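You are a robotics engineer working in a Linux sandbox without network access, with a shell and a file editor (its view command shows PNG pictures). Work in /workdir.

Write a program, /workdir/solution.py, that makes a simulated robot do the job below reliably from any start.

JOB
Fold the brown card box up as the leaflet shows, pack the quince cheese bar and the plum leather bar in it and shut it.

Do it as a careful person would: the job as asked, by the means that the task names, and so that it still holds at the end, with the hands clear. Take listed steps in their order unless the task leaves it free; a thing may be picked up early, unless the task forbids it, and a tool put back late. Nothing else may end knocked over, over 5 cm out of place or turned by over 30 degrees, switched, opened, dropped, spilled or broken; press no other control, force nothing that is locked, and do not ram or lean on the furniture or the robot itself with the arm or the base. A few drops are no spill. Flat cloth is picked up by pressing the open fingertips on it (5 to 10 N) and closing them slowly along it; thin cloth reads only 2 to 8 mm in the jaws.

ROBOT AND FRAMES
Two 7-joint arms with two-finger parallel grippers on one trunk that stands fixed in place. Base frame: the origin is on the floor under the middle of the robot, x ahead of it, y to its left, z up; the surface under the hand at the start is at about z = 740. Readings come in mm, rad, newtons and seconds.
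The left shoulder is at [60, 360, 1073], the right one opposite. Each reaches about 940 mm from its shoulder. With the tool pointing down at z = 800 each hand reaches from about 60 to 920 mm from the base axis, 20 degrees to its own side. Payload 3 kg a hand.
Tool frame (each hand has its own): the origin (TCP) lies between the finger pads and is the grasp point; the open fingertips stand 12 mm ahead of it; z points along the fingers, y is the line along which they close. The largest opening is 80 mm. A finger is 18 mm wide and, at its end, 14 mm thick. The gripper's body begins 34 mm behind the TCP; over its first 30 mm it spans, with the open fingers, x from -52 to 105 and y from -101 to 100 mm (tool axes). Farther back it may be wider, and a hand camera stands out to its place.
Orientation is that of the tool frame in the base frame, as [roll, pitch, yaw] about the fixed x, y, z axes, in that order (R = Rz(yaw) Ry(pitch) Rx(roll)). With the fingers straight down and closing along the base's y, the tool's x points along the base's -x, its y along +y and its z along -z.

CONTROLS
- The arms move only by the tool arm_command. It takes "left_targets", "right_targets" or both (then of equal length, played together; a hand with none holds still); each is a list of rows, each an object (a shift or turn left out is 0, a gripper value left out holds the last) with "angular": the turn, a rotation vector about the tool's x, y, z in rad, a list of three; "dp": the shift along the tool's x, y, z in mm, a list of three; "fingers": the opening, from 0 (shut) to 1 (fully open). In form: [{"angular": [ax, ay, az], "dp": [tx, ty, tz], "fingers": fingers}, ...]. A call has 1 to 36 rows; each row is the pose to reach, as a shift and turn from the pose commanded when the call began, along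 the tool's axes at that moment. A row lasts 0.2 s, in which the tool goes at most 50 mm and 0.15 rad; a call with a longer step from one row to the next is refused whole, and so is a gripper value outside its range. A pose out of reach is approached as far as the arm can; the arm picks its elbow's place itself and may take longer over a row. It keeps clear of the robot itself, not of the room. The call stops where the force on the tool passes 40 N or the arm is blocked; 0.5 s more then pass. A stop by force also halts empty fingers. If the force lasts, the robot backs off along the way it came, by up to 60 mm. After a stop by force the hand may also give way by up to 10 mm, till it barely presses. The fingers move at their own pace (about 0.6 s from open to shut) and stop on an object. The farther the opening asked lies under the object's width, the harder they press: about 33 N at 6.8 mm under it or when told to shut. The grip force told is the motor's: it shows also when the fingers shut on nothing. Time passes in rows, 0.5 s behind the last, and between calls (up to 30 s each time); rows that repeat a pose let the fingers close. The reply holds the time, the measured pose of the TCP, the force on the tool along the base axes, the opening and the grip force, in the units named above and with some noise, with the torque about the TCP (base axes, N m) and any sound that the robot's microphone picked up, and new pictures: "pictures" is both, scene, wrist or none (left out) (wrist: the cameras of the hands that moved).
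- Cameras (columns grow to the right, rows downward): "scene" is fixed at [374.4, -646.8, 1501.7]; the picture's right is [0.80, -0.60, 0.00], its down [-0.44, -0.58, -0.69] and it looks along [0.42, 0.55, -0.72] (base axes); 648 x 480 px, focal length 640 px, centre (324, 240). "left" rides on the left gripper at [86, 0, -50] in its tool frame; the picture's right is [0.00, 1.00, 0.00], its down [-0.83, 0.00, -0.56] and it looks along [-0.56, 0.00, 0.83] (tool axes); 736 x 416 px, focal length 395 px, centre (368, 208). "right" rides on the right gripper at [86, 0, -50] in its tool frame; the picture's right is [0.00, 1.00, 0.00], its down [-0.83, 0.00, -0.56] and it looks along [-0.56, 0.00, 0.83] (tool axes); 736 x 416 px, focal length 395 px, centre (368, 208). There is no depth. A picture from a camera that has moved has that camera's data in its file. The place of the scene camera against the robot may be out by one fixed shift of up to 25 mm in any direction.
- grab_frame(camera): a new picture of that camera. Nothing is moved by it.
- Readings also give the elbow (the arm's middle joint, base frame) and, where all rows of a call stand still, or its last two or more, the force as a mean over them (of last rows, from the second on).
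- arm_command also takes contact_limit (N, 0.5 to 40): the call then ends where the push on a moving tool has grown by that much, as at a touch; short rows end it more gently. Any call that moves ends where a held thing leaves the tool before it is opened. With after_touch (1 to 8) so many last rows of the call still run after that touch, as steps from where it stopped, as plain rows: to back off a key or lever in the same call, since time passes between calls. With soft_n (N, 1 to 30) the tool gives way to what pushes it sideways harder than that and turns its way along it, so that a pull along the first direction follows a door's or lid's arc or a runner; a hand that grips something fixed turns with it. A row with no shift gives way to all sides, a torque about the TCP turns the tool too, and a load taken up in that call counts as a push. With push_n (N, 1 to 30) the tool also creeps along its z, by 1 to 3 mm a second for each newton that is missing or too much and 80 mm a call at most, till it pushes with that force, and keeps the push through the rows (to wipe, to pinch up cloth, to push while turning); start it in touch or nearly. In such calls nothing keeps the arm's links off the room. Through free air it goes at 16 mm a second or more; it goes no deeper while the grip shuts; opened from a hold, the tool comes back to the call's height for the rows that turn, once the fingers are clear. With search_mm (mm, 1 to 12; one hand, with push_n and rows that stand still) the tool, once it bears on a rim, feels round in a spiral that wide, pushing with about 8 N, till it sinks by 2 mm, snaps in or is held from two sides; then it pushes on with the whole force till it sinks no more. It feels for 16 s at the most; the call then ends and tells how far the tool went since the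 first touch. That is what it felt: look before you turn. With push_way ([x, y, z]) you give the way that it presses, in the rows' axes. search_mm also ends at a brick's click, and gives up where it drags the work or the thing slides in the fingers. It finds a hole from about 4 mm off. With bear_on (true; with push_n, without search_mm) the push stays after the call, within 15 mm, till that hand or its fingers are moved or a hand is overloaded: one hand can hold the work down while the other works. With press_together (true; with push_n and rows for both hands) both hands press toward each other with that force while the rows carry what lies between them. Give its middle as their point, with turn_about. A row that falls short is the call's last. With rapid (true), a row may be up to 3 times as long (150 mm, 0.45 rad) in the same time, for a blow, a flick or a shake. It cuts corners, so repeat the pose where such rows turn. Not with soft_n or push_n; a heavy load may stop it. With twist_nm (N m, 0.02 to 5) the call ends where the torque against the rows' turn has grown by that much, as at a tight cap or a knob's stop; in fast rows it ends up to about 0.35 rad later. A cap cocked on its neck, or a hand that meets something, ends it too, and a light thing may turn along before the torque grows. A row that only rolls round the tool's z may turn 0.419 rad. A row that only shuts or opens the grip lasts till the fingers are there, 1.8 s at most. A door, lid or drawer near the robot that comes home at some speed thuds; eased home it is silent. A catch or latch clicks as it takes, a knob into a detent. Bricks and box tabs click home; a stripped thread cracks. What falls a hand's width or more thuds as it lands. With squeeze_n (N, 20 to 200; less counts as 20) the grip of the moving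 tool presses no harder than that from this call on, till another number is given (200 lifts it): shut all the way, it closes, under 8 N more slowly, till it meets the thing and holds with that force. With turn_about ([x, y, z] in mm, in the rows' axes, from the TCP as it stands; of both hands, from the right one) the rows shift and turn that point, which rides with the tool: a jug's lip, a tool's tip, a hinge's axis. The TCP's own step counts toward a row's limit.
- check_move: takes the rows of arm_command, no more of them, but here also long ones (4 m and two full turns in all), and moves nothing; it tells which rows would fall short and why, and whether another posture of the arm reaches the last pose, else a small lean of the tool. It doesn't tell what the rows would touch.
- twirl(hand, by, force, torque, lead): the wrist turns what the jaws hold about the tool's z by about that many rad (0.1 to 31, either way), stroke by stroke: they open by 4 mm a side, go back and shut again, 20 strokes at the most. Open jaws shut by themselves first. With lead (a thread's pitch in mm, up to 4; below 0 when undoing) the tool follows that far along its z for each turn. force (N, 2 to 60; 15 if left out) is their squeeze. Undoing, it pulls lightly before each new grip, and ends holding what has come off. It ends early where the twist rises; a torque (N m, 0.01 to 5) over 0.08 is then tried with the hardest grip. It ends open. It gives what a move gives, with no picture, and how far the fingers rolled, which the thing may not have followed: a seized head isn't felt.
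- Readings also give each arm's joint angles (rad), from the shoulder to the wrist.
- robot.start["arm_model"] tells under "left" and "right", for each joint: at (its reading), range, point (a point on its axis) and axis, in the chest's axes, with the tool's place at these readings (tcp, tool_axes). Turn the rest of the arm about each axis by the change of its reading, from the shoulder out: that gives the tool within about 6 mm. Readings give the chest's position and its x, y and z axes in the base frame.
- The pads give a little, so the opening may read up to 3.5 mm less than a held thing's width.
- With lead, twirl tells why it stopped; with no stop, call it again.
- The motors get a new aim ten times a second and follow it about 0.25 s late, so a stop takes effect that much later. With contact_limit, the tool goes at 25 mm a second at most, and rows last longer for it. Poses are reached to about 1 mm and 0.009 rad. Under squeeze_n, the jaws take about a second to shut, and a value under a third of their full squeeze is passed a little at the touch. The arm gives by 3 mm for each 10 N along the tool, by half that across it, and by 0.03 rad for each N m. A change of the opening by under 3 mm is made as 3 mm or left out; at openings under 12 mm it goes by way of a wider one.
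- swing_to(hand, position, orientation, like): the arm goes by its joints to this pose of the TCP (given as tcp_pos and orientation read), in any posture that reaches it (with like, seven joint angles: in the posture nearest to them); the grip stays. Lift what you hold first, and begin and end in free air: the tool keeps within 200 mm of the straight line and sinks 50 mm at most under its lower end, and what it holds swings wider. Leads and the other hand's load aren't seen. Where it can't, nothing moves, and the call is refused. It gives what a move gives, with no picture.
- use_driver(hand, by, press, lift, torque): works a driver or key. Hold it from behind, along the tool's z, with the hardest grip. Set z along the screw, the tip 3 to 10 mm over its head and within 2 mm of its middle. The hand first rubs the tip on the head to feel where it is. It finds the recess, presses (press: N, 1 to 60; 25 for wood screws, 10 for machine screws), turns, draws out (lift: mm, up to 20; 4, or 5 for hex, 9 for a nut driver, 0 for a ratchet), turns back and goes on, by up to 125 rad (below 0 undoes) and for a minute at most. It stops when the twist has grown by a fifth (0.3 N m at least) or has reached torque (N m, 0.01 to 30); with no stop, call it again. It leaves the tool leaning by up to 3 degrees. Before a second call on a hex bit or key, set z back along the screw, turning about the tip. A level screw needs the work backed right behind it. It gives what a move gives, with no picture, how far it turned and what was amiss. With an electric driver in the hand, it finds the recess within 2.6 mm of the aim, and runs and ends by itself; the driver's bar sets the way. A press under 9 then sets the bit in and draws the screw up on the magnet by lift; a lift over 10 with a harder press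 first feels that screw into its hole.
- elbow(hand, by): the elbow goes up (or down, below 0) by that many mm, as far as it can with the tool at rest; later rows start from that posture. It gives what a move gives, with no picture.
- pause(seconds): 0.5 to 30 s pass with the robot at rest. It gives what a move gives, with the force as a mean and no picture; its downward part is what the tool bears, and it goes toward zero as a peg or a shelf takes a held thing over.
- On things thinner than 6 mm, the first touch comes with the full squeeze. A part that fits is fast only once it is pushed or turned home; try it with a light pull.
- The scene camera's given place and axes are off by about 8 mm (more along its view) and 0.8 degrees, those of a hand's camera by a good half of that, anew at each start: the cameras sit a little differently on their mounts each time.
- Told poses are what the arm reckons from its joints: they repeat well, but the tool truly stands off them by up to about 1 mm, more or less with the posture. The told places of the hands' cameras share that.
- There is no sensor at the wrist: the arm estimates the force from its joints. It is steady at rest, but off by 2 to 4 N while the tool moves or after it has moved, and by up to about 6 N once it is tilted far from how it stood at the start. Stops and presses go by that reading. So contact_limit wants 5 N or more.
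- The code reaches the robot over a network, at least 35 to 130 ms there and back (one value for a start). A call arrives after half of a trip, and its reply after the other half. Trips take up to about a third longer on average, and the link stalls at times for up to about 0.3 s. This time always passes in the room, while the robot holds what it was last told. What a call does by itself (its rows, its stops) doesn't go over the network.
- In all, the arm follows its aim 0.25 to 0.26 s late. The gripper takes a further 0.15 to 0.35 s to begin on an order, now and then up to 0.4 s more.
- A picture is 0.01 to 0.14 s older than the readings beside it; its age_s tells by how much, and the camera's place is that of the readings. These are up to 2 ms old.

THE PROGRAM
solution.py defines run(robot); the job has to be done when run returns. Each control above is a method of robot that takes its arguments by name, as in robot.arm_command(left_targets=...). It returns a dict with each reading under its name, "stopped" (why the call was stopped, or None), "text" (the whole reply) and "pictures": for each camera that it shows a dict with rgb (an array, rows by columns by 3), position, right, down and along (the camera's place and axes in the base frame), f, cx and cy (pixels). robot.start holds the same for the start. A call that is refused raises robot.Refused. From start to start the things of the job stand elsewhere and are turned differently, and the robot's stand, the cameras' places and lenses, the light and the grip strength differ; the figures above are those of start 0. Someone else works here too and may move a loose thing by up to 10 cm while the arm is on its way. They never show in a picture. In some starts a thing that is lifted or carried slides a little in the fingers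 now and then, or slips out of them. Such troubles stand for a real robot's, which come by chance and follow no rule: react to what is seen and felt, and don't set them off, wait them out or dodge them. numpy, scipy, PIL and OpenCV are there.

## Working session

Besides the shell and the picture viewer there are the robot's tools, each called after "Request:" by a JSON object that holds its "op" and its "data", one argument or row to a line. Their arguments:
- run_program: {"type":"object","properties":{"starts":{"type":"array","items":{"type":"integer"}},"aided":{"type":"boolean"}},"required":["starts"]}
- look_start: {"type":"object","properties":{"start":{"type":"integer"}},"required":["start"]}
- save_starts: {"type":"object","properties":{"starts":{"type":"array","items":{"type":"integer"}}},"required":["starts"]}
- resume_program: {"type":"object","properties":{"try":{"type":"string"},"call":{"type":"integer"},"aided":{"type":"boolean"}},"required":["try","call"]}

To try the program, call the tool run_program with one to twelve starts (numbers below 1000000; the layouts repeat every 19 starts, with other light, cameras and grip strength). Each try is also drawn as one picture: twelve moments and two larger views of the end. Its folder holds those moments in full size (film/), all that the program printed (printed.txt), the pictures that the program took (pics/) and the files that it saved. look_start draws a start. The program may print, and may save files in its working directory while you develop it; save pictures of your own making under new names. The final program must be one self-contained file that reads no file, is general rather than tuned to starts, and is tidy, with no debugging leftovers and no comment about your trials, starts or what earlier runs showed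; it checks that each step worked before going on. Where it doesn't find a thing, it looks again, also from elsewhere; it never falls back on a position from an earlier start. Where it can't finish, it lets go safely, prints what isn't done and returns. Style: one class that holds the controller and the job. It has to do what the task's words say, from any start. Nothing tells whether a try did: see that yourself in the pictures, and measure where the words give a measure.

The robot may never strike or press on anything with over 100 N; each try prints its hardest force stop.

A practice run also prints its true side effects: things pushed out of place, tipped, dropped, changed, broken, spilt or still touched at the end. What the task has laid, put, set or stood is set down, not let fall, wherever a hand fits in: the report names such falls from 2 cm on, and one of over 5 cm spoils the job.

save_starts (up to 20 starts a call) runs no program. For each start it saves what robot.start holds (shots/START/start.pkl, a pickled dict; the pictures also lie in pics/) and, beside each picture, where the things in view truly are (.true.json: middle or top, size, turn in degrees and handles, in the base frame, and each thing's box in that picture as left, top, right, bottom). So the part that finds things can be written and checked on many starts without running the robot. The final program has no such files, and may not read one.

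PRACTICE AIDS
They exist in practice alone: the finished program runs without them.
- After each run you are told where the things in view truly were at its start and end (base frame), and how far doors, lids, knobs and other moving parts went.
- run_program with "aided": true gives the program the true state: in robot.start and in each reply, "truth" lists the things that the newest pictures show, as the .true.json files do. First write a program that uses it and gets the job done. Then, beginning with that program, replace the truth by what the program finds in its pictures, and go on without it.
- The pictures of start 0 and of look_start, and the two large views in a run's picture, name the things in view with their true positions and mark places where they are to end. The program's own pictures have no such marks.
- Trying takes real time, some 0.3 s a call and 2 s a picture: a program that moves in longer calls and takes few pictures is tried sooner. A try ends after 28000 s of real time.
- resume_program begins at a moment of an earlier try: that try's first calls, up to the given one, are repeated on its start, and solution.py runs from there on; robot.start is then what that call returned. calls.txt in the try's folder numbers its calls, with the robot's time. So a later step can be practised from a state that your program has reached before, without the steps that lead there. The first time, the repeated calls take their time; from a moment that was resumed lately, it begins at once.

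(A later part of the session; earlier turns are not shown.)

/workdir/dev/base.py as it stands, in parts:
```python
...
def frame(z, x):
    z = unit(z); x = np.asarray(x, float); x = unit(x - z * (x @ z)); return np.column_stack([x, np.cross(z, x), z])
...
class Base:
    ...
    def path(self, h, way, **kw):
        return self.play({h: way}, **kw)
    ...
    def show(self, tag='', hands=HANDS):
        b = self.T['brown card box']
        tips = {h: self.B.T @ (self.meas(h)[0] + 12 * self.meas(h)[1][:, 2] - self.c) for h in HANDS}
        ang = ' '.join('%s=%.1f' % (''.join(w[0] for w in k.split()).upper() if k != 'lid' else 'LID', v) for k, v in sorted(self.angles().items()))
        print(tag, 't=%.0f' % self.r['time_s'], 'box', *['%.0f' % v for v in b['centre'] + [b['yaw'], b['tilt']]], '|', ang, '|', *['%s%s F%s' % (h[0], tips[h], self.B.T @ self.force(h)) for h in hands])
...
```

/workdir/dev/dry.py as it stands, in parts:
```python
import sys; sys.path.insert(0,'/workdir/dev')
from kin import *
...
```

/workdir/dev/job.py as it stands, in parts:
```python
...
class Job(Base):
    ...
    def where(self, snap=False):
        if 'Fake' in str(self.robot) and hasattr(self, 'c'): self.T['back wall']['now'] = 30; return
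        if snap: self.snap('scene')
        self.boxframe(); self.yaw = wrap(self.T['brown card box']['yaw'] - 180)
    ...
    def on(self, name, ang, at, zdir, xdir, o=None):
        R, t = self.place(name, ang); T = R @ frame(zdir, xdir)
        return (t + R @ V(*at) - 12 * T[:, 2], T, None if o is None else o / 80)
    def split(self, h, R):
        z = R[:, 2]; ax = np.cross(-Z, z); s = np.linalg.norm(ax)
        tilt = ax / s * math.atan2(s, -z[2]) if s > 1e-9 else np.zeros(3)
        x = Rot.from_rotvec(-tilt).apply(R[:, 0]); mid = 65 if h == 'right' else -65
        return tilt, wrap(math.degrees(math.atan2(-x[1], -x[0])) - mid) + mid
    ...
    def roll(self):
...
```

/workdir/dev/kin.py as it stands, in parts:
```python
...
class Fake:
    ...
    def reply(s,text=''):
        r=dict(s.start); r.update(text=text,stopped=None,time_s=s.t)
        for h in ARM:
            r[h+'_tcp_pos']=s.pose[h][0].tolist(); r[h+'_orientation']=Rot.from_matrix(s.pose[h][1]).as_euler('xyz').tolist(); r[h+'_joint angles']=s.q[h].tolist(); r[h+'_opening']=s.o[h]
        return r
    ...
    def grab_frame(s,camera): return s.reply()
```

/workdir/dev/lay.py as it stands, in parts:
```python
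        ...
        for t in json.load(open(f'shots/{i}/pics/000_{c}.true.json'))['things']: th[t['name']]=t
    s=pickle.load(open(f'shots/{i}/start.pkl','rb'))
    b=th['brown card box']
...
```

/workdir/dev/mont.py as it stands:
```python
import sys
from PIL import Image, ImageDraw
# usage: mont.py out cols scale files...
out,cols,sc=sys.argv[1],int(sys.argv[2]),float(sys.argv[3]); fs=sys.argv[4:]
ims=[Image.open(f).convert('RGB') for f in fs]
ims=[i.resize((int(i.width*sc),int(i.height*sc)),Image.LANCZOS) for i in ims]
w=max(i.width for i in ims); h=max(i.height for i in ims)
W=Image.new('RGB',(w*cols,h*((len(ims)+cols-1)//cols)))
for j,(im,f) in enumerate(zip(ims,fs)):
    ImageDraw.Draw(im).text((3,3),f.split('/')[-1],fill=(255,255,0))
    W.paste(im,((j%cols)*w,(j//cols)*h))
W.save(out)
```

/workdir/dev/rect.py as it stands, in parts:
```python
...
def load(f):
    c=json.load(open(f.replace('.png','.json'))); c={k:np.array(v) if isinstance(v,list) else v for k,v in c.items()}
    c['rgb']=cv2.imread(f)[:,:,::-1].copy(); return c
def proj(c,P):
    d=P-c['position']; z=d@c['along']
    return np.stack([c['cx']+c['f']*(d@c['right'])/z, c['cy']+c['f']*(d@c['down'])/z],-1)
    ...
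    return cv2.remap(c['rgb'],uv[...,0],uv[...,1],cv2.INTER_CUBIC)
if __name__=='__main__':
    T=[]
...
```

```bash
cd /workdir; sed -n '/^def run/,$p' runs/031_start14/solution.py; cat runs/031_start14/printed.txt | cut -c1-220 | head -30;  cat runs/027_start14/printed.txt | cut -c1-220 | head -30; python3 - <<'EOF'
import pickle
s=pickle.load(open('shots/0/start.pkl','rb')); print(s.keys()); print(s['text'][:1500]); print({k:(v if k!='rgb' else v.dtype) for k,v in s['pictures']['right'].items()})
EOF
head -c 1500 runs/036_start14/calls.txt
```

```text
def run(robot):
    j = Job(robot)
    j.snap('left'); j.snap('right'); j.where(True)
    j.roll()
    j.path('left', [(j.cmd['left'][0] + Z * 100,)]); j.snap('left'); j.show('off')
90 t=233 box 594 -51 742 0 0 | FW=86.9 IW=2.8 LBE=83.3 LFE=89.5 LS=91.1 RBE=82.2 RFE=89.4 RS=89.6 WT=3.7 | l[ -0.7 -87.4  40.1] F[ 2.9  0.3 10.4] r[  0.1 125.1  78.8] F[-1.3  2.3  0.2]
g 90 o 43 t=236 box 594 -51 741 0 0 | FW=90.5 IW=10.6 LBE=83.1 LFE=90.2 LS=91.0 RBE=82.0 RFE=90.2 RS=89.6 WT=73.7 | r[-1.2 67.8 48.5] F[-1.3  3.   6.5]
   (left the tool)
g 148 o 32 t=239 box 595 -51 741 0 0 | FW=90.5 IW=47.3 LBE=84.4 LFE=90.0 LS=91.3 RBE=83.3 RFE=90.0 RS=90.6 WT=98.3 | r[-1.2 71.8 15.9] F[-2.   2.1  5.4]
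g 165 o 22 t=241 box 594 -51 741 -1 0 | FW=88.9 IW=62.0 LBE=84.2 LFE=89.6 LS=91.6 RBE=83.0 RFE=89.6 RS=91.2 WT=96.7 | r[-0.5 77.3 15.3] F[-1.3 -1.   5.5]
rock 0 o 19.2 f 32 t=242 box 594 -51 742 -1 0 | FW=89.7 IW=77.7 LBE=83.7 LFE=89.6 LS=91.6 RBE=82.4 RFE=89.6 RS=91.3 WT=85.1 | r[-0.3 78.5 16. ] F[-3.7  2.   4.4]
rock 4 o 13.5 f 32 t=243 box 594 -50 741 -1 0 | FW=89.1 IW=97.7 LBE=83.4 LFE=89.6 LS=91.6 RBE=82.6 RFE=89.6 RS=91.5 WT=73.8 | r[-0.3 80.5 15.7] F[-1.6  3.4  3.9]
rock 8 o 11.6 f 24 t=244 box 594 -51 742 -1 0 | FW=89.7 IW=107.3 LBE=82.8 LFE=89.6 LS=91.8 RBE=81.9 RFE=89.6 RS=91.6 WT=69.9 | r[-0.  81.5 15.8] F[-3.6  0.6  3.6]
rock 12 o 12.0 f 26 t=245 box 593 -51 742 -1 0 | FW=90.0 IW=110.8 LBE=82.1 LFE=89.6 LS=91.8 RBE=81.2 RFE=89.6 RS=91.6 WT=69.2 | r[ 0.1 82.1 15.8] F[-0.6 -1.6  4.2]
rock 6 o 10.1 f 36 t=246 box 593 -51 742 -1 0 | FW=89.7 IW=105.1 LBE=82.2 LFE=89.6 LS=91.6 RBE=81.0 RFE=89.6 RS=91.6 WT=75.1 | r[ 0.3 83.  15.2] F[-0.6  0.4  2.7]
   !! ['heard: click, click']
rock 0 o 9.4 f 36 t=247 box 594 -51 741 -1 0 | FW=90.0 IW=100.0 LBE=82.5 LFE=89.6 LS=91.6 RBE=82.1 RFE=89.6 RS=91.6 WT=80.5 | r[ 0.1 83.3 15.1] F[-2.5  1.1  3.4]
rock 0 o 9.4 f 36 t=248 box 594 -51 741 -1 0 | FW=89.9 IW=100.0 LBE=82.1 LFE=89.6 LS=91.6 RBE=81.8 RFE=89.6 RS=91.6 WT=80.5 | r[ 0.1 83.3 15.1] F[ 0.8  1.2 12.6]
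free t=250 box 594 -51 741 -1 0 | FW=89.5 IW=98.5 LBE=82.1 LFE=89.6 LS=91.6 RBE=81.7 RFE=89.6 RS=91.6 WT=80.5 | l[ -1.5 -87.6  41. ] F[1.6 0.7 1.5] r[  0.5  83.2 134.2] F[-1.1  1.1  0.8]
off t=251 box 593 -51 741 0 0 | FW=89.5 IW=98.5 LBE=82.0 LFE=89.6 LS=91.6 RBE=81.6 RFE=89.6 RS=91.6 WT=80.5 | l[ -0.9 -87.6 139.7] F[ 0.3  1.5 -2.3] r[  0.3  83.  133.7] F[-2.7  1.2  0.8]
carried t=174 box 591 -52 742 -1 0 | LBE=83.5 LFE=83.3 LS=82.9 LF=1.3 RBE=82.9 RLW=0.7 RS=80.0 | r[ 93.5 -49.2  21.3] F[-1.6  0.2  0.5]
let go t=176 box 592 -51 742 0 0 | LBE=83.5 LFE=83.3 LS=81.2 LF=1.3 RBE=82.9 RLW=0.7 RS=80.0 | r[100.3 -49.   75.7] F[ 0.3  3.2 -0.4]
hold t=180 box 592 -51 742 0 0 | LBE=83.5 LFE=83.3 LS=81.2 LF=1.3 RBE=82.9 RLW=0.7 RS=80.0 | l[  -1.1 -180.2    2.9] F[ 5.6 -1.3 12.9]
ear t=192 box 593 -52 742 0 0 | LBE=83.5 LFE=83.3 LS=81.1 LID=0.6 LF=1.3 RBE=82.9 RFE=147.0 RLW=0.7 RS=82.7 | r[-72.6  48.3  31.9] F[-0.7  2.9  0.9]
rest t=195 box 593 -51 742 0 0 | LBE=83.5 LFE=83.3 LS=81.1 LF=1.3 RBE=82.9 RFE=83.5 RLW=0.7 RS=80.9 | r[-60.4  83.5  79.6] F[-1.7  0.8  0.5]
at t=205 box 593 -51 742 0 0 | LBE=83.5 LFE=83.3 LS=81.1 LF=1.3 RBE=82.9 RFE=83.5 RLW=0.7 RS=80.9 | r[ 78.6 121.    0.6] F[-1.7  1.   0.2]
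[0.66, 0.85, 0.028, 2.466, -2.454, 1.723, 1.672]
up t=209 box 594 -51 742 0 0 | FW=57.2 LBE=83.5 LFE=83.3 LS=81.1 LF=1.3 RBE=82.9 RFE=83.5 RLW=0.7 RS=80.9 | r[ 78.6 106.1  30.9] F[-0.8  4.7  1. ]
2.3
rest t=215 box 593 -51 742 0 0 | FW=25.0 LBE=83.5 LFE=83.3 LS=81.1 LF=1.3 RBE=82.9 RFE=83.5 RLW=0.7 RS=80.9 | r[121.9 125.  129.4] F[-1.   0.5  1.2]
90 t=224 box 594 -51 742 0 0 | FW=84.7 IW=5.3 LBE=83.5 LFE=88.4 LS=81.1 LF=1.3 RBE=82.9 RFE=88.4 RLW=0.7 RS=80.9 WT=6.3 | l[  -1.3 -180.5    2.9] F[ 5.3 -1.2 13.1] r[  0.2 125.7  77.7] F[-3.3  2.1  3.7]
rest t=225 box 594 -51 742 0 0 | FW=45.2 IW=1.4 LBE=83.5 LFE=83.6 LS=81.1 LF=1.3 RBE=82.9 RFE=83.5 RLW=0.7 RS=80.9 WT=1.3 | r[  0.7 201.4  60.1] F[-2.1  1.3  1.2]
pin t=229 box 594 -51 741 0 0 | FW=45.2 IW=1.4 LBE=83.2 LFE=83.6 LS=82.5 LF=1.3 RBE=82.3 RFE=83.5 RLW=0.7 RS=79.8 WT=1.3 | l[ -1.3 -87.2  48.6] F[3.8 2.4 7.9]
pin t=231 box 594 -51 742 0 0 | FW=44.1 IW=1.4 LBE=83.8 LFE=87.6 LS=90.8 LF=1.3 RBE=82.8 RFE=86.0 RLW=0.7 RS=89.3 WT=1.3 | l[ -1.4 -86.9  40.6] F[ 2.9  1.3 11.2]
90 t=233 box 594 -51 742 0 0 | FW=87.0 IW=2.9 LBE=83.3 LFE=89.5 LS=91.0 LF=1.3 RBE=82.3 RFE=89.4 RLW=0.7 RS=89.5 WT=3.7 | l[ -0.7 -87.7  40.5] F[ 2.8  0.2 10.8] r[ -0.3 125.1  77.3] F[-1.7  2.6  1.7]
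g 45 o 50 t=234 box 594 -51 742 0 1 | BW=0.6 FW=90.6 IW=12.9 LBE=83.2 LFE=90.1 LS=91.0 LF=1.3 RBE=82.2 RFE=90.1 RLW=0.7 RS=89.6 WT=28.4 | r[-0.1 97.1 69.4] F[-1.4  4.9  2.7]
g 90 o 40 t=236 box 594 -51 741 0 0 | FW=90.6 IW=10.7 LBE=82.9 LFE=90.1 LS=91.0 LF=1.3 RBE=81.9 RFE=90.2 RLW=0.7 RS=89.7 WT=70.5 | r[-0.8 69.8 50.2] F[-2.5  2.2  5.7]
g 120 o 37 t=238 box 594 -51 741 0 0 | FW=90.5 IW=10.8 LBE=82.7 LFE=90.0 LS=90.9 LF=1.3 RBE=81.8 RFE=90.0 RLW=0.7 RS=90.0 WT=97.4 | r[-0.5 70.1 35. ] F[-0.7  4.   7.4]
g 150 o 28 t=239 box 594 -51 741 0 0 | FW=90.5 IW=44.4 LBE=82.9 LFE=90.0 LS=91.1 LF=1.3 RBE=81.9 RFE=90.0 RLW=0.7 RS=90.2 WT=98.6 | r[-0.8 73.9 22.8] F[-0.3  3.7 10.2]
g 170 o 20 t=240 box 594 -50 741 0 0 | FW=89.0 IW=61.0 LBE=83.6 LFE=89.6 LS=91.1 LF=1.3 RBE=82.7 RFE=89.6 RLW=0.7 RS=90.4 WT=97.3 | r[-1.1 77.5 20.6] F[ 3.2  1.4 16.5]
g 180 o 19 t=241 box 594 -50 741 0 0 | FW=88.7 IW=62.8 LBE=83.4 LFE=89.6 LS=91.1 LF=1.3 RBE=82.6 RFE=89.6 RLW=0.7 RS=90.5 WT=96.4 | r[-1.1 78.  20.7] F[ 2.7 -3.5 18.4]
pinch t=242 box 594 -50 741 0 0 | FW=88.7 IW=63.5 LBE=83.4 LFE=89.6 LS=91.1 LF=1.3 RBE=82.5 RFE=89.6 RLW=0.7 RS=90.5 WT=95.9 | r[-1.2 78.1 20.7] F[ 2.7 -3.3 18.3]
free t=245 box 594 -52 741 0 0 | FW=51.4 IW=35.0 LBE=82.8 LFE=88.5 LS=91.7 LF=1.3 RBE=81.6 RFE=88.1 RLW=0.7 RS=91.0 WT=54.8 | l[ -1.1 -87.5  39.8] F[ 1.6 -0.9  9.4] r[  0.2  84.3 132.1] F[-0.5  1.4  0.9]
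dict_keys(['stopped', 'text', 'time_s', 'left_tcp_pos', 'left_orientation', 'left_ft_force', 'left_ft_torque', 'left_opening', 'left_finger_force', 'left_joint angles', 'left_elbow', 'right_tcp_pos', 'right_orientation', 'right_ft_force', 'right_ft_torque', 'right_opening', 'right_finger_force', 'right_joint angles', 'right_elbow', 'chest position', 'chest axes', 'pictures', 'arm_model'])
time_s: 0.0
left_tcp_pos: [640.1, 262.8, 987.4]
left_orientation: [-3.141, 0.0, 3.141]
left_ft_force: [0.0, 0.0, 0.0]
left_ft_torque: [0.0, 0.0, 0.0]
left_opening: 80.1
left_finger_force: 0.1
left_joint angles: [0.094, 0.211, 0.075, 2.021, -0.021, 0.911, 0.18]
left_elbow: [205.2, 340.1, 1365.0]
right_tcp_pos: [650.3, -254.4, 1061.7]
right_orientation: [-3.141, 0.0, -3.14]
right_ft_force: [0.0, 0.0, 0.0]
right_ft_torque: [0.0, 0.0, 0.0]
right_opening: 80.1
right_finger_force: 0.0
right_joint angles: [0.101, 0.162, 0.08, 1.885, -0.016, 1.094, 0.187]
right_elbow: [190.9, -339.9, 1371.0]
chest position: [-0.0, -0.1, 1073.0]
chest axes: [[1.0, 0.0004, 0.0], [-0.0004, 1.0, 0.0], [0.0, 0.0, 1.0]]
{'position': array([ 565.4, -254.1, 1112.1]), 'right': array([-1.2e-03,  1.0e+00, -1.0e-04]), 'down': array([0.8266, 0.0011, 0.5628]), 'along': array([ 5.628e-01,  6.000e-04, -8.266e-01]), 'f': 394.6, 'cx': 368.0, 'cy': 208.0, 'age_s': 0.023, 'rgb': dtype('uint8')}
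1 3.4 s arm_command
2 6.7 s arm_command
3 6.8 s grab_frame
4 10.2 s arm_command
5 11.3 s arm_command
6 13.2 s arm_command
7 14.4 s arm_command
8 15.9 s arm_command
9 17.1 s arm_command
10 19.1 s arm_command
11 19.9 s arm_command
12 26.7 s arm_command
13 28.2 s arm_command
14 31.1 s arm_command
15 34.2 s arm_command
16 34.3 s grab_frame
17 34.4 s grab_frame
18 36.4 s arm_command
19 40.3 s arm_command
20 46.9 s pause
21 49.3 s arm_command
22 50.9 s arm_command
23 52.2 s arm_command
24 57.8 s arm_command
25 59.0 s arm_command
26 60.0 s arm_command
27 68.4 s arm_command
28 69.4 s arm_command
29 70.9 s arm_command
30 73.8 s arm_command
31 77.1 s arm_command
32 79.3 s arm_command
33 83.3 s arm_command
34 89.8 s pause
35 92.0 s arm_command
36 93.6 s arm_command
37 95.0 s arm_command
38 96.7 s arm_command
39 98.5 s arm_command
40 99.5 s arm_command
41 99.5 s grab_frame
42 99.6 s grab_frame
43 99.7 s grab_frame
44 102.1 s arm_command
45 103.2 s arm_command
46 106.3 s arm_command
47 107.7 s arm_command
48 111.9 s arm_command
49 115.5 s pause
50 118.4 s arm_command
51 122.4 s arm_command
52 123.5 s arm_command
53 127.7 s arm_command
54 131.3 s pause
55 134.7 s arm_command
56 135.6 s arm_command
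57 139.4 s arm_command
58 140.6 s arm_command
59 142.5 s arm_command
60 143.8 s arm_command
61 148.0 s arm_command
62 151.6 s pause
63 154.7 s arm_command
64 154.8 s grab_frame
65 154.8 s grab_frame
66 156.5 s arm_command
67 157.4 s arm_command
68 158.6 s arm_command
69 159.5 s arm_command
70 160
```

```bash
cd /workdir; cat > dev/col.py <<'EOF'
import json,numpy as np,cv2,sys,glob
sys.path.insert(0,'dev')
from rect import *
S=set()
for i in range(19):
    out='%2d'%i
    for cam in ('right','left'):
        c=load(f'shots/{i}/pics/000_{cam}.png'); im=cv2.GaussianBlur(c['rgb'].astype(np.float32),(0,0),1)
        th={t['name']:t for t in json.load(open(f'shots/{i}/pics/000_{cam}.true.json'))['things']}
        for n in ('brown card box','quince cheese bar','plum leather bar'):
            if n not in th: continue
            t=th[n]; S.add((n,tuple(t['size'])))
            a=np.radians(t['yaw']); P=np.array(t['centre'])+(np.array([np.cos(a),np.sin(a),0])*47+[0,0,10] if 'bar' in n else 0)
            u,v=proj(c,P)
            if 3<u<733 and 3<v<300: out+=' %s%s %s'%(cam[0],n[0],im[int(v),int(u)].round().astype(int).tolist())
    print(out)
print(S)
EOF
python3 dev/col.py; python3 dev/mont.py pics/a.png 2 1 shots/9/pics/000_right.png shots/9/pics/000_left.png shots/15/pics/000_left.png shots/6/pics/000_left.png
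```

```text
 0 rb [149, 125, 95] lq [196, 148, 58] lp [86, 55, 79]
 1 rb [166, 140, 116]
 2 rb [137, 112, 91] rq [185, 151, 97] rp [82, 53, 86] lb [143, 122, 100] lq [183, 146, 66] lp [87, 58, 97]
 3 rb [110, 99, 82] rp [154, 158, 165] lq [155, 125, 56] lp [68, 49, 79]
 4 rb [175, 149, 117]
 5 rb [157, 131, 100] lq [178, 146, 62]
 6 rb [170, 138, 101] rq [216, 161, 64] rp [63, 39, 57] lb [161, 138, 106] lq [208, 163, 70]
 7 rb [133, 122, 101] lb [168, 146, 117] lq [213, 169, 73] lp [92, 62, 97]
 8 rb [145, 127, 100] lq [209, 173, 76] lp [97, 69, 110]
 9 rb [124, 110, 88] lb [125, 108, 88]
10 rb [170, 143, 106] lb [172, 141, 104] lq [222, 167, 67]
11 rb [163, 143, 113] rq [198, 164, 82] rp [170, 159, 169]
12 rb [176, 146, 109] lb [197, 165, 125] lq [245, 193, 80]
13 rb [168, 145, 113] lq [189, 146, 59]
14 rb [156, 135, 107]
15 rb [166, 138, 102] rp [170, 149, 155] lq [214, 157, 59] lp [102, 62, 88]
16 rb [148, 127, 96] lb [135, 117, 89] lq [172, 139, 56] lp [84, 57, 87]
17 rb [138, 120, 98] lq [162, 134, 58]
18 rb [149, 125, 98] rq [192, 155, 84] lq [203, 152, 62] lp [105, 68, 99]
{('quince cheese bar', (110.0, 48.0, 20.0)), ('plum leather bar', (110.0, 48.0, 20.0)), ('brown card box', (183.0, 173.0, 3.0))}
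```

View /workdir/pics/a.png

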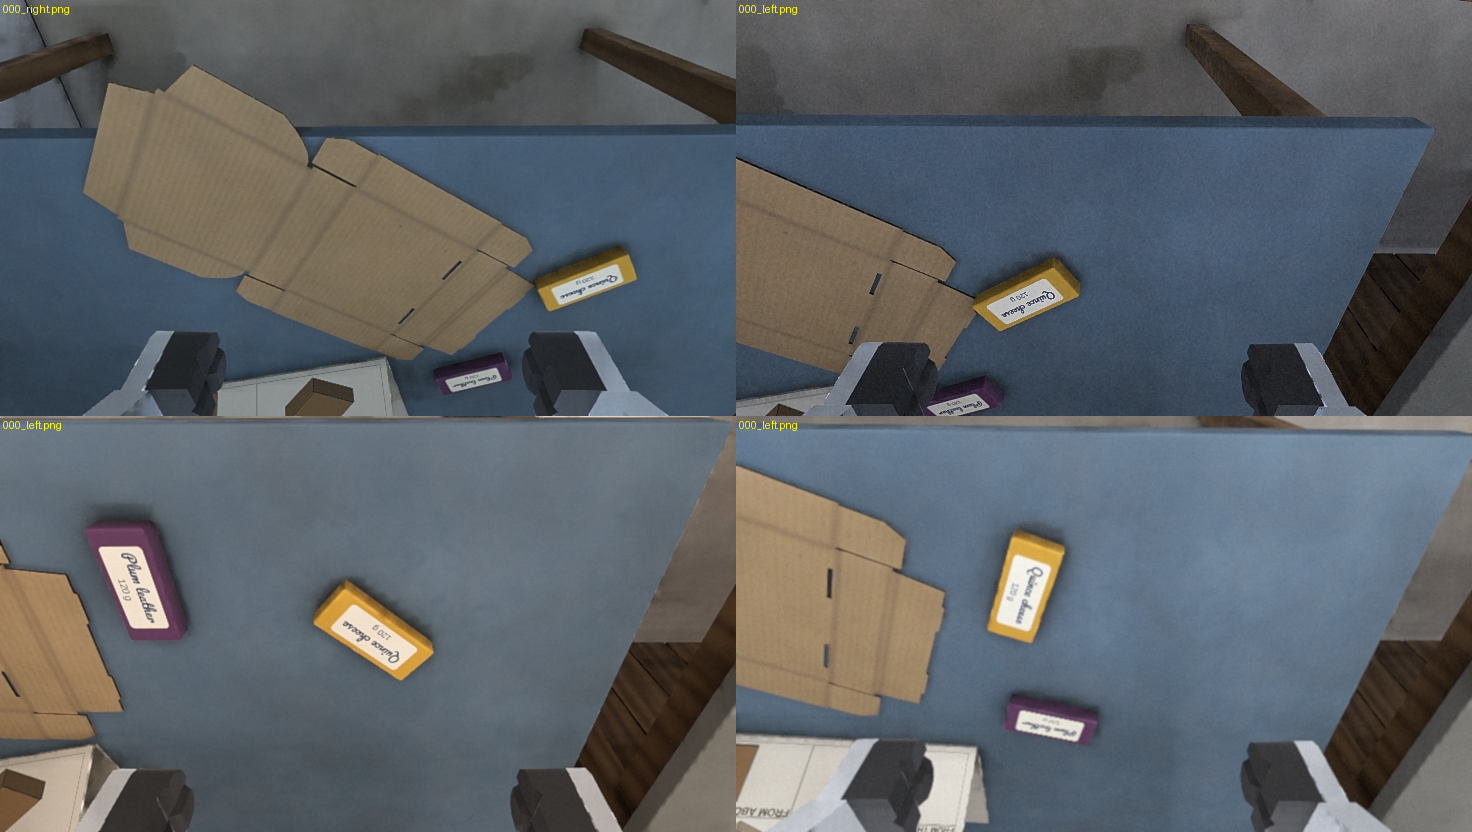

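```bash
mkdir -p /workdir/src; cd /workdir; cat > src/a_head.py <<'EOF'
"""Folds a roll-end mailer box from its flat blank, packs two fruit bars in it and shuts it.

Box frame: the origin lies under the middle of the box's bottom, y points to the front wall.
Lengths are in mm, angles in degrees. A pose is (TCP position, tool axes, opening or None).
"""
import math

import cv2
import numpy as np
from scipy.spatial.transform import Rotation

X, Y, Z = np.eye(3)
DOWN = np.diag([-1., 1., -1.])
TABLE = 740.
SIDE = {'left': 1, 'right': -1}
OTHER = {'left': 'right', 'right': 'left'}
BARS = ('quince cheese bar', 'plum leather bar')


def vec(*values):
    return np.array(values, float)


def unit(v):
    return v / np.linalg.norm(v)


def sin(angle):
    return math.sin(math.radians(angle))


def cos(angle):
    return math.cos(math.radians(angle))


def wrap(angle, period=360):
    return (angle + period / 2) % period - period / 2


def spin(axis, angle):
    return cv2.Rodrigues(axis * math.radians(angle))[0]


def axes(z, x):
    z = unit(z)
    x = unit(x - z * (x @ z))
    return np.column_stack([x, np.cross(z, x), z])


def blank():
    """The panels, parents first: (parent, point on the crease, way out from it, flat outline)."""
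    def strip(parent, way, half):
        return parent, vec(0, half[0][1], 1.5), way * Y, half + [(-x, y) for x, y in half[::-1]]

    def flank(parent, s, half):
        return parent, vec(s * half[0][0], 0, 1.5), s * X, [(s * x, y) for x, y in half]

    panels = {
        'base': strip(None, 0, [(91.5, -86.5), (91.5, 86.5)]),
        'front': strip('base', 1, [(92.7, 86.5), (92.7, 134.6)]),
        'top': strip('front', 1, [(88.3, 134.6), (88.3, 141.2)]),
        'inner': strip('top', 1, [(88, 141.2), (85.5, 186.3), (67, 186.3), (66, 190), (35, 190), (34, 186.3)]),
        'back': strip('base', -1, [(91, -86.5), (91, -134.7)]),
        'lid': strip('back', -1, [(87, -134.7), (87, -297.6)]),
        'flap': strip('lid', -1, [(82, -297.6), (70.5, -336.5)])}
    for s in (-1, 1):
        panels['side', s] = flank('base', s, [(91.5, -83.2), (139, -83.2), (139, 83.2), (91.5, 83.2)])
        panels['wing', s] = flank('lid', s, [(87, -141), (100, -145), (111, -154), (120, -167), (126.7, -184),
                                             (126.7, -275), (87, -290)])
        for e, tip in ((1, 141.5), (-1, 137.5)):
            outline = [(93.5, 83.2), (93.5, tip), (127.3, tip), (137.3, tip - 20), (137.3, 83.2)]
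            panels['ear', s, e] = ('side', s), vec(0, e * 83.2, 1.5), e * Y, [(s * x, e * y) for x, y in outline]
    return panels


def rim_samples():
    """Points along all outlines: their panel's number, their flat place and their direction."""
    rows = []
    for number, (_, _, _, outline) in enumerate(PANELS.values()):
        corners = np.array(outline, float)
        for a, b in zip(corners, np.roll(corners, -1, 0)):
            count = int(np.linalg.norm(b - a) / 5)
            rows += [(number, *(a + (b - a) * (k + .5) / count), 0, *unit(b - a), 0) for k in range(count)]
    rows = np.array(rows)
    return rows[:, 0].astype(int), rows[:, 1:4], rows[:, 4:]


PANELS = blank()
RIM_PANEL, RIM_POINT, RIM_WAY = rim_samples()


def unfold(box):
    """Turn and shift that take each flat panel to its place in the base frame."""
    placed = {'base': (spin(Z, box['yaw']), vec(box['x'], box['y'], TABLE))}
    for name, (parent, hinge, out, _) in PANELS.items():
        if parent:
            turn, shift = placed[parent]
            fold = spin(vec(out[1], -out[0], 0), box.get(name, 0))
            placed[name] = turn @ fold, shift + turn @ (hinge - fold @ hinge)
    return placed


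def carried(box, numbers, points):
    """Where these flat points of these panels are in the base frame."""
    turns, shifts = map(np.array, zip(*unfold(box).values()))
    return np.einsum('nij,nj->ni', turns[numbers], points) + shifts[numbers]


def sample(image, pixels):
    pixels = pixels.astype(np.float32)
    return cv2.remap(image, pixels[..., 0], pixels[..., 1], cv2.INTER_LINEAR)


class Hitch(Exception):
    """A move or a grip did not go as planned; the step is tried again."""


class Stuck(Exception):
    """The job cannot go on."""

EOF
cat > src/c_see.py <<'EOF'

    # ------------------------------------------------------------------ seeing

    def picture(self, hand):
        self.reply = self.robot.grab_frame(camera=hand)
        return self.prepared(hand, self.reply['pictures'][hand])

    def prepared(self, hand, shot):
        """A picture with its warmth (red against blue) and the part that no gripper hides."""
        rgb = cv2.GaussianBlur(np.asarray(shot['rgb'], np.float32), (0, 0), .7)
        view = dict(shot, hand=hand, rgb=rgb, warmth=(rgb[..., 0] - rgb[..., 2]) / (rgb.sum(2) + 25))
        rows, columns = np.indices(rgb.shape[:2])
        aside, opening = abs(columns - shot['cx']), self.reply[hand + '_opening']
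        seen = (rows < 300) | (aside < 1.7 * opening - 30) | (aside > 2 * opening + 80 + (rows - 300))
        seen = seen.astype(np.float32)
        position, turn = self.measured(OTHER[hand])
        parts = [(0, 0, -10, 12), (0, 40, -15, 22), (0, -40, -15, 22), (86, 0, -55, 32), (45, 0, -80, 32)]
        parts += [(0, y, -70, 48) for y in (-70, -35, 0, 35, 70)] + [(0, 0, -z, 70) for z in (140, 200, 260)]
        for *centre, radius in parts:
            pixel, depth = self.project(view, position + turn @ centre, depth=True)
            if depth > radius:
                cv2.circle(seen, tuple(map(int, pixel)), int(shot['f'] * radius / depth), 0, -1)
        view['seen'] = seen
        return view

    def camera(self, view, state=None):
        """Place and axes of a view's camera, corrected for how it really sits on its hand."""
        told = np.column_stack([view['right'], view['down'], view['along']])
        mount = vec(*[(state or self.box).get((view['hand'], k), 0) for k in range(6)])
        return view['position'] + told @ mount[:3], told @ spin(mount[3:], 1)

    def project(self, view, points, state=None, depth=False):
        position, turn = self.camera(view, state)
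        local = (points - position) @ turn
        pixels = view['f'] * local[..., :2] / np.maximum(local[..., 2:], 20) + (view['cx'] - .5, view['cy'] - .5)
        return (pixels, local[..., 2]) if depth else pixels

    def on_level(self, view, pixels, height):
        """The points at this height over the table that these pixels show."""
        position, turn = self.camera(view)
        flat = (np.asarray(pixels, float) - (view['cx'] - .5, view['cy'] - .5)) / view['f']
        rays = np.concatenate([flat, np.ones_like(flat[..., :1])], -1) @ turn.T
        return position + rays * (TABLE + height - position[2]) / rays[..., 2:]

    def from_above(self, view, image, xs, ys, height):
        """The image redrawn on a level grid."""
        grid = np.stack(np.meshgrid(xs, ys, [TABLE + height], indexing='ij'), -1)[:, :, 0]
        return sample(image, self.project(view, grid))

    def card(self, view):
        """From 0 where there is no card to 1 where there is."""
        return np.clip((view['warmth'] - self.card_warmth[view['hand']]) / .05 + 1.7, 0, 1).astype(np.float32)

    def faces(self, state):
        """The outlines of the card's lower face, its middle and its upper face."""
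        return [np.c_[PANELS[name][3], np.full(len(PANELS[name][3]), z)] @ turn.T + shift
                for name, (turn, shift) in unfold(state).items() for z in (0, 1.5, 3)]

    def silhouette(self, view, state):
        mask = np.zeros(view['seen'].shape, np.float32)
        faces = self.faces(state)
        pixels = np.round(16 * self.project(view, np.concatenate(faces), state)).astype(np.int32)
        for face in np.split(pixels, np.cumsum([len(face) for face in faces])[:-1]):
            cv2.fillPoly(mask, [face], 1, shift=4)
        return mask

    def contour(self, view, state):
        """The rim samples that lie on the silhouette: panel numbers, flat points, outward normals."""
        mask = self.silhouette(view, state)
        low, high, ahead = (self.project(view, carried(state, RIM_PANEL, RIM_POINT + step), state)
                            for step in (0, 3 * Z, RIM_WAY))
        along = ahead - low
        length = np.linalg.norm(along, axis=1, keepdims=True)
        found = []
        for sign in (-1, 1):
            normal = sign * along[:, ::-1] * (1, -1) / np.maximum(length, 1e-6)
            upper = (((high - low) * normal).sum(1) > 0)[:, None]
            line = np.where(upper, high, low)[:, None] + normal[:, None] * vec(2, 4, 6, -4)[:, None]
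            keep = (sample(mask, line[:, :3]).max(1) < .3) & (sample(view['seen'], line).min(1) > .99)
            keep &= length[:, 0] > .25
            found.append((RIM_PANEL[keep], (RIM_POINT + upper * 3 * Z)[keep], normal[keep]))
        return [np.concatenate(part) for part in zip(*found)]

    def edge_offsets(self, view, pixels, normals, reach):
        """How far out from each pixel the card ends; nan where it does not within reach."""
        steps = np.arange(-reach - 3, reach + 4)
        line = pixels[:, None] + normals[:, None] * steps[:, None]
        card, seen = sample(self.card(view), line), sample(view['seen'], line)
        drop = card[:, :-6] + card[:, 1:-5] + card[:, 2:-4] - card[:, 4:-2] - card[:, 5:-1] - card[:, 6:]
        drop *= (seen[:, :-6] > .99) & (seen[:, 6:] > .99)
        best = (drop * (1 - .5 * (steps[3:-3] / (reach + 1)) ** 2)).argmax(1)
        rows = np.arange(len(best))
        near = card[rows[:, None], best[:, None] + np.arange(1, 6)]
        return np.where(drop[rows, best] > 1.8, steps[best + 3] + near.sum(1) - 2.5, np.nan)

    def fit(self, views, state, spread, reaches=(16, 10, 6, 4, 3, 3)):
        """Draws the model's silhouette onto the card's edges; gives it with the share that fits.

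        spread names the values that may change, each with how far it is likely to be off.
        """
        start, state, share = state, dict(state), 0
        prior = np.diag(1 / vec(*spread.values()) ** 2)
        for reach in reaches:
            slopes, offsets = [], []
            for view in views:
                numbers, points, normals = self.contour(view, state)
                if len(numbers) < 25:
                    return state, 0
                trials = [state] + [{**state, key: state.get(key, 0) + .1} for key in spread]
                pixels, *nudged = [self.project(view, carried(t, numbers, points), t) for t in trials]
                slopes.append(np.column_stack([((p - pixels) * normals).sum(1) / .1 for p in nudged]))
                offsets.append(self.edge_offsets(view, pixels, normals, reach))
            slopes, offsets = np.concatenate(slopes), np.concatenate(offsets)
            found = np.isfinite(offsets)
            slopes, offsets = slopes[found], offsets[found]
            drift = vec(*[state.get(key, 0) - start.get(key, 0) for key in spread])
            change = np.zeros(len(spread))
            for scale in (reach, reach / 2, reach / 4):
                weights = .3 / (1 + ((offsets - slopes @ change) / scale) ** 2) ** 2
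                change = np.linalg.solve((slopes.T * weights) @ slopes + prior,
                                         (slopes.T * weights) @ offsets - prior @ drift)
            state.update({key: state.get(key, 0) + step for key, step in zip(spread, change)})
            share = (abs(offsets - slopes @ change) < 1.5).sum() / len(found)
        return state, share

    def search(self, view, state):
        """The place and turn at which the box, folded as it is, covers the most card in the view."""
        cell, half = 4, 90
        xs, ys = np.arange(0, 1500, cell), np.arange(-1000, 800, cell)
        votes = self.from_above(view, (2 * self.card(view) - 1) * view['seen'], xs, ys, 3)
        votes[xs > 1100] = 0
        eye = self.camera(view)[0]
        best = -np.inf, state
        for yaw in range(0, 360, 3):
            shape = np.zeros((2 * half + 1, 2 * half + 1), np.float32)
            for face in self.faces({**state, 'yaw': yaw})[2::3]:
                level = eye + (face - eye) * (TABLE + 3 - eye[2]) / np.minimum(face[:, 2:] - eye[2], -50)
                corners = (level[:, 1::-1] - (state['y'], state['x'])) / cell + half
                cv2.fillPoly(shape, [np.round(corners).astype(np.int32)], 1)
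            _, score, _, (column, row) = cv2.minMaxLoc(cv2.matchTemplate(votes, shape, cv2.TM_CCORR))
            if score > best[0]:
                best = score, {**state, 'x': float(xs[row + half]), 'y': float(ys[column + half]), 'yaw': yaw}
        return best[1]

    def sweep(self, view, state, name, angles):
        """The state with the one of these angles of a crease that covers the most card."""
        votes = (2 * self.card(view) - 1) * view['seen']
        return max(({**state, name: angle} for angle in angles),
                   key=lambda trial: float((self.silhouette(view, trial) * votes).sum()))
EOF
cat > dev/vt.py <<'EOF'
import sys,json,pickle,time; sys.path.insert(0,'/workdir/dev')
from rect import load
exec(open('/workdir/src/a_head.py').read()+'''
class V:
    def measured(self, hand):
        return vec(*self.reply[hand + '_tcp_pos']), Rotation.from_euler('xyz', self.reply[hand + '_orientation']).as_matrix()
'''+open('/workdir/src/c_see.py').read())
def overlay(j,view,state):
    im=np.clip(view['rgb']*(0.5+0.5*view['seen'][...,None]),0,255).astype(np.uint8).copy()
    n,p,nr=j.contour(view,state)
    if len(n):
        px=j.project(view,carried(state,n,p),state); off=j.edge_offsets(view,px,nr,3)
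        for q,o in zip(px,off): cv2.circle(im,(int(round(q[0])),int(round(q[1]))),1,(0,255,0) if abs(o)<1.5 else (255,0,0),-1)
    return im
if __name__=='__main__':
    ims=[]
    for i in range(19):
        s=pickle.load(open(f'shots/{i}/start.pkl','rb')); j=V(); j.reply=s; j.box={'x':700,'y':-200,'yaw':0}; j.card_warmth={'left':.12,'right':.12}
        v=j.prepared('right',s['pictures']['right']); t0=time.time()
        st=j.search(v,j.box); t1=time.time()
        sp={'x':30,'y':30,'yaw':10}; sp.update({('right',k):4 if k<3 else .5 for k in range(6)})
        st2,share=j.fit([v],st,sp); t2=time.time()
        b=[t for t in json.load(open(f'shots/{i}/pics/000_right.true.json'))['things'] if t['name']=='brown card box'][0]
        m=j.silhouette(v,st2)*v['seen']>0; w=np.median(v['warmth'][m])
        fl=j.from_above(v,v['warmth'],np.arange(430,500,5.),np.arange(-400,-100,5.),0); tb=v['warmth'][150:290,620:700]
        print(i,'d %.1f %.1f %.1f'%(st2['x']-b['centre'][0],st2['y']-b['centre'][1],wrap(st2['yaw']-b['yaw']-180)),'share %.2f'%share,'w %.3f floor %.3f tab %.3f'%(w,np.median(fl[fl!=0]) if (fl!=0).any() else 9,np.median(tb)),np.round([st2['right',k] for k in range(6)],1),'%.2f %.2f'%(t1-t0,t2-t1))
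        ims.append(overlay(j,v,st2))
    cv2.imwrite('pics/a.png',np.vstack([np.hstack([ims[a],ims[b]]) for a,b in ((1,3),(6,9),(10,15))])[...,::-1])
EOF
python3 dev/vt.py
```

```text
0 d -3.9 -2.8 0.8 share 0.97 w 0.137 floor 9.000 tab -0.088 [ 0.1 -2.8  4.4  0.3 -0.3 -0.2] 0.23 0.03
1 d 3.9 -5.1 0.2 share 0.98 w 0.104 floor 0.001 tab 0.101 [ 0.  -2.1  3.1 -0.3 -0.3 -0.2] 0.22 0.03
2 d -1.1 0.4 -0.0 share 0.98 w 0.120 floor 0.014 tab -0.115 [ 0.1 -0.5  0.8  0.  -0.3 -0.2] 0.22 0.03
3 d 4.4 -4.7 0.2 share 0.94 w 0.083 floor -0.019 tab -0.149 [ 0.1 -1.6  2.3 -0.1 -0.7 -0.5] 0.22 0.03
4 d 1.6 -3.6 0.2 share 0.97 w 0.116 floor 0.027 tab -0.106 [ 0.1 -3.3  5.  -0.  -0.4 -0.2] 0.22 0.03
5 d 1.3 2.4 0.1 share 0.99 w 0.134 floor 0.037 tab -0.098 [ 0.1  2.8 -4.2 -0.2 -0.1 -0.1] 0.22 0.03
6 d -2.7 1.7 0.3 share 0.90 w 0.154 floor 9.000 tab -0.066 [ 0.1 -2.1  3.3  0.6 -0.1 -0.1] 0.23 0.03
7 d 11.4 1.0 0.8 share 0.86 w 0.077 floor 9.000 tab -0.151 [-0.  -2.1  3.  -0.8 -0.1 -0. ] 0.22 0.03
8 d 5.4 -3.4 -0.4 share 0.96 w 0.111 floor 9.000 tab -0.116 [ 0.  -0.3  0.3 -0.6 -0.  -0. ] 0.22 0.03
9 d 5.0 0.6 0.7 share 0.98 w 0.097 floor -0.006 tab -0.135 [ 0.2  0.  -0.3 -0.5 -0.8 -0.6] 0.22 0.03
10 d -0.3 -6.3 0.3 share 0.97 w 0.142 floor 9.000 tab -0.085 [ 0.   0.6 -1.1 -0.5 -0.5 -0.4] 0.23 0.03
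11 d 8.1 1.5 -0.1 share 0.97 w 0.108 floor 9.000 tab -0.109 [ 0.  -0.4  0.5 -0.3 -0.1 -0. ] 0.22 0.03
12 d -11.1 -10.1 0.2 share 0.98 w 0.146 floor 9.000 tab 0.143 [ 0.  -0.6  1.   0.3 -0.1 -0.1] 0.22 0.03
13 d 7.1 -0.6 0.6 share 0.97 w 0.121 floor 9.000 tab 0.122 [ 0.1  1.2 -1.9 -0.6 -0.  -0. ] 0.22 0.03
14 d 1.2 -7.6 -0.5 share 0.97 w 0.116 floor 9.000 tab -0.119 [ 0.   1.  -1.7 -0.7 -0.  -0. ] 0.22 0.03
15 d 5.2 -1.4 -0.2 share 1.00 w 0.146 floor 0.051 tab -0.078 [ 0.  -0.4  0.5  0.  -0.1 -0.1] 0.22 0.03
16 d 3.9 -0.5 -0.2 share 0.99 w 0.125 floor 0.024 tab -0.107 [ 0.1  0.8 -1.2 -0.3 -0.4 -0.3] 0.23 0.03
17 d -3.2 5.4 0.6 share 0.95 w 0.095 floor -0.003 tab 0.019 [ 0.1 -0.2  0.2 -0.7 -0.6 -0.4] 0.22 0.03
18 d 3.0 -6.4 0.2 share 0.98 w 0.128 floor 0.034 tab -0.103 [ 0.1  3.3 -5.  -0.3 -0.1 -0. ] 0.22 0.03
```

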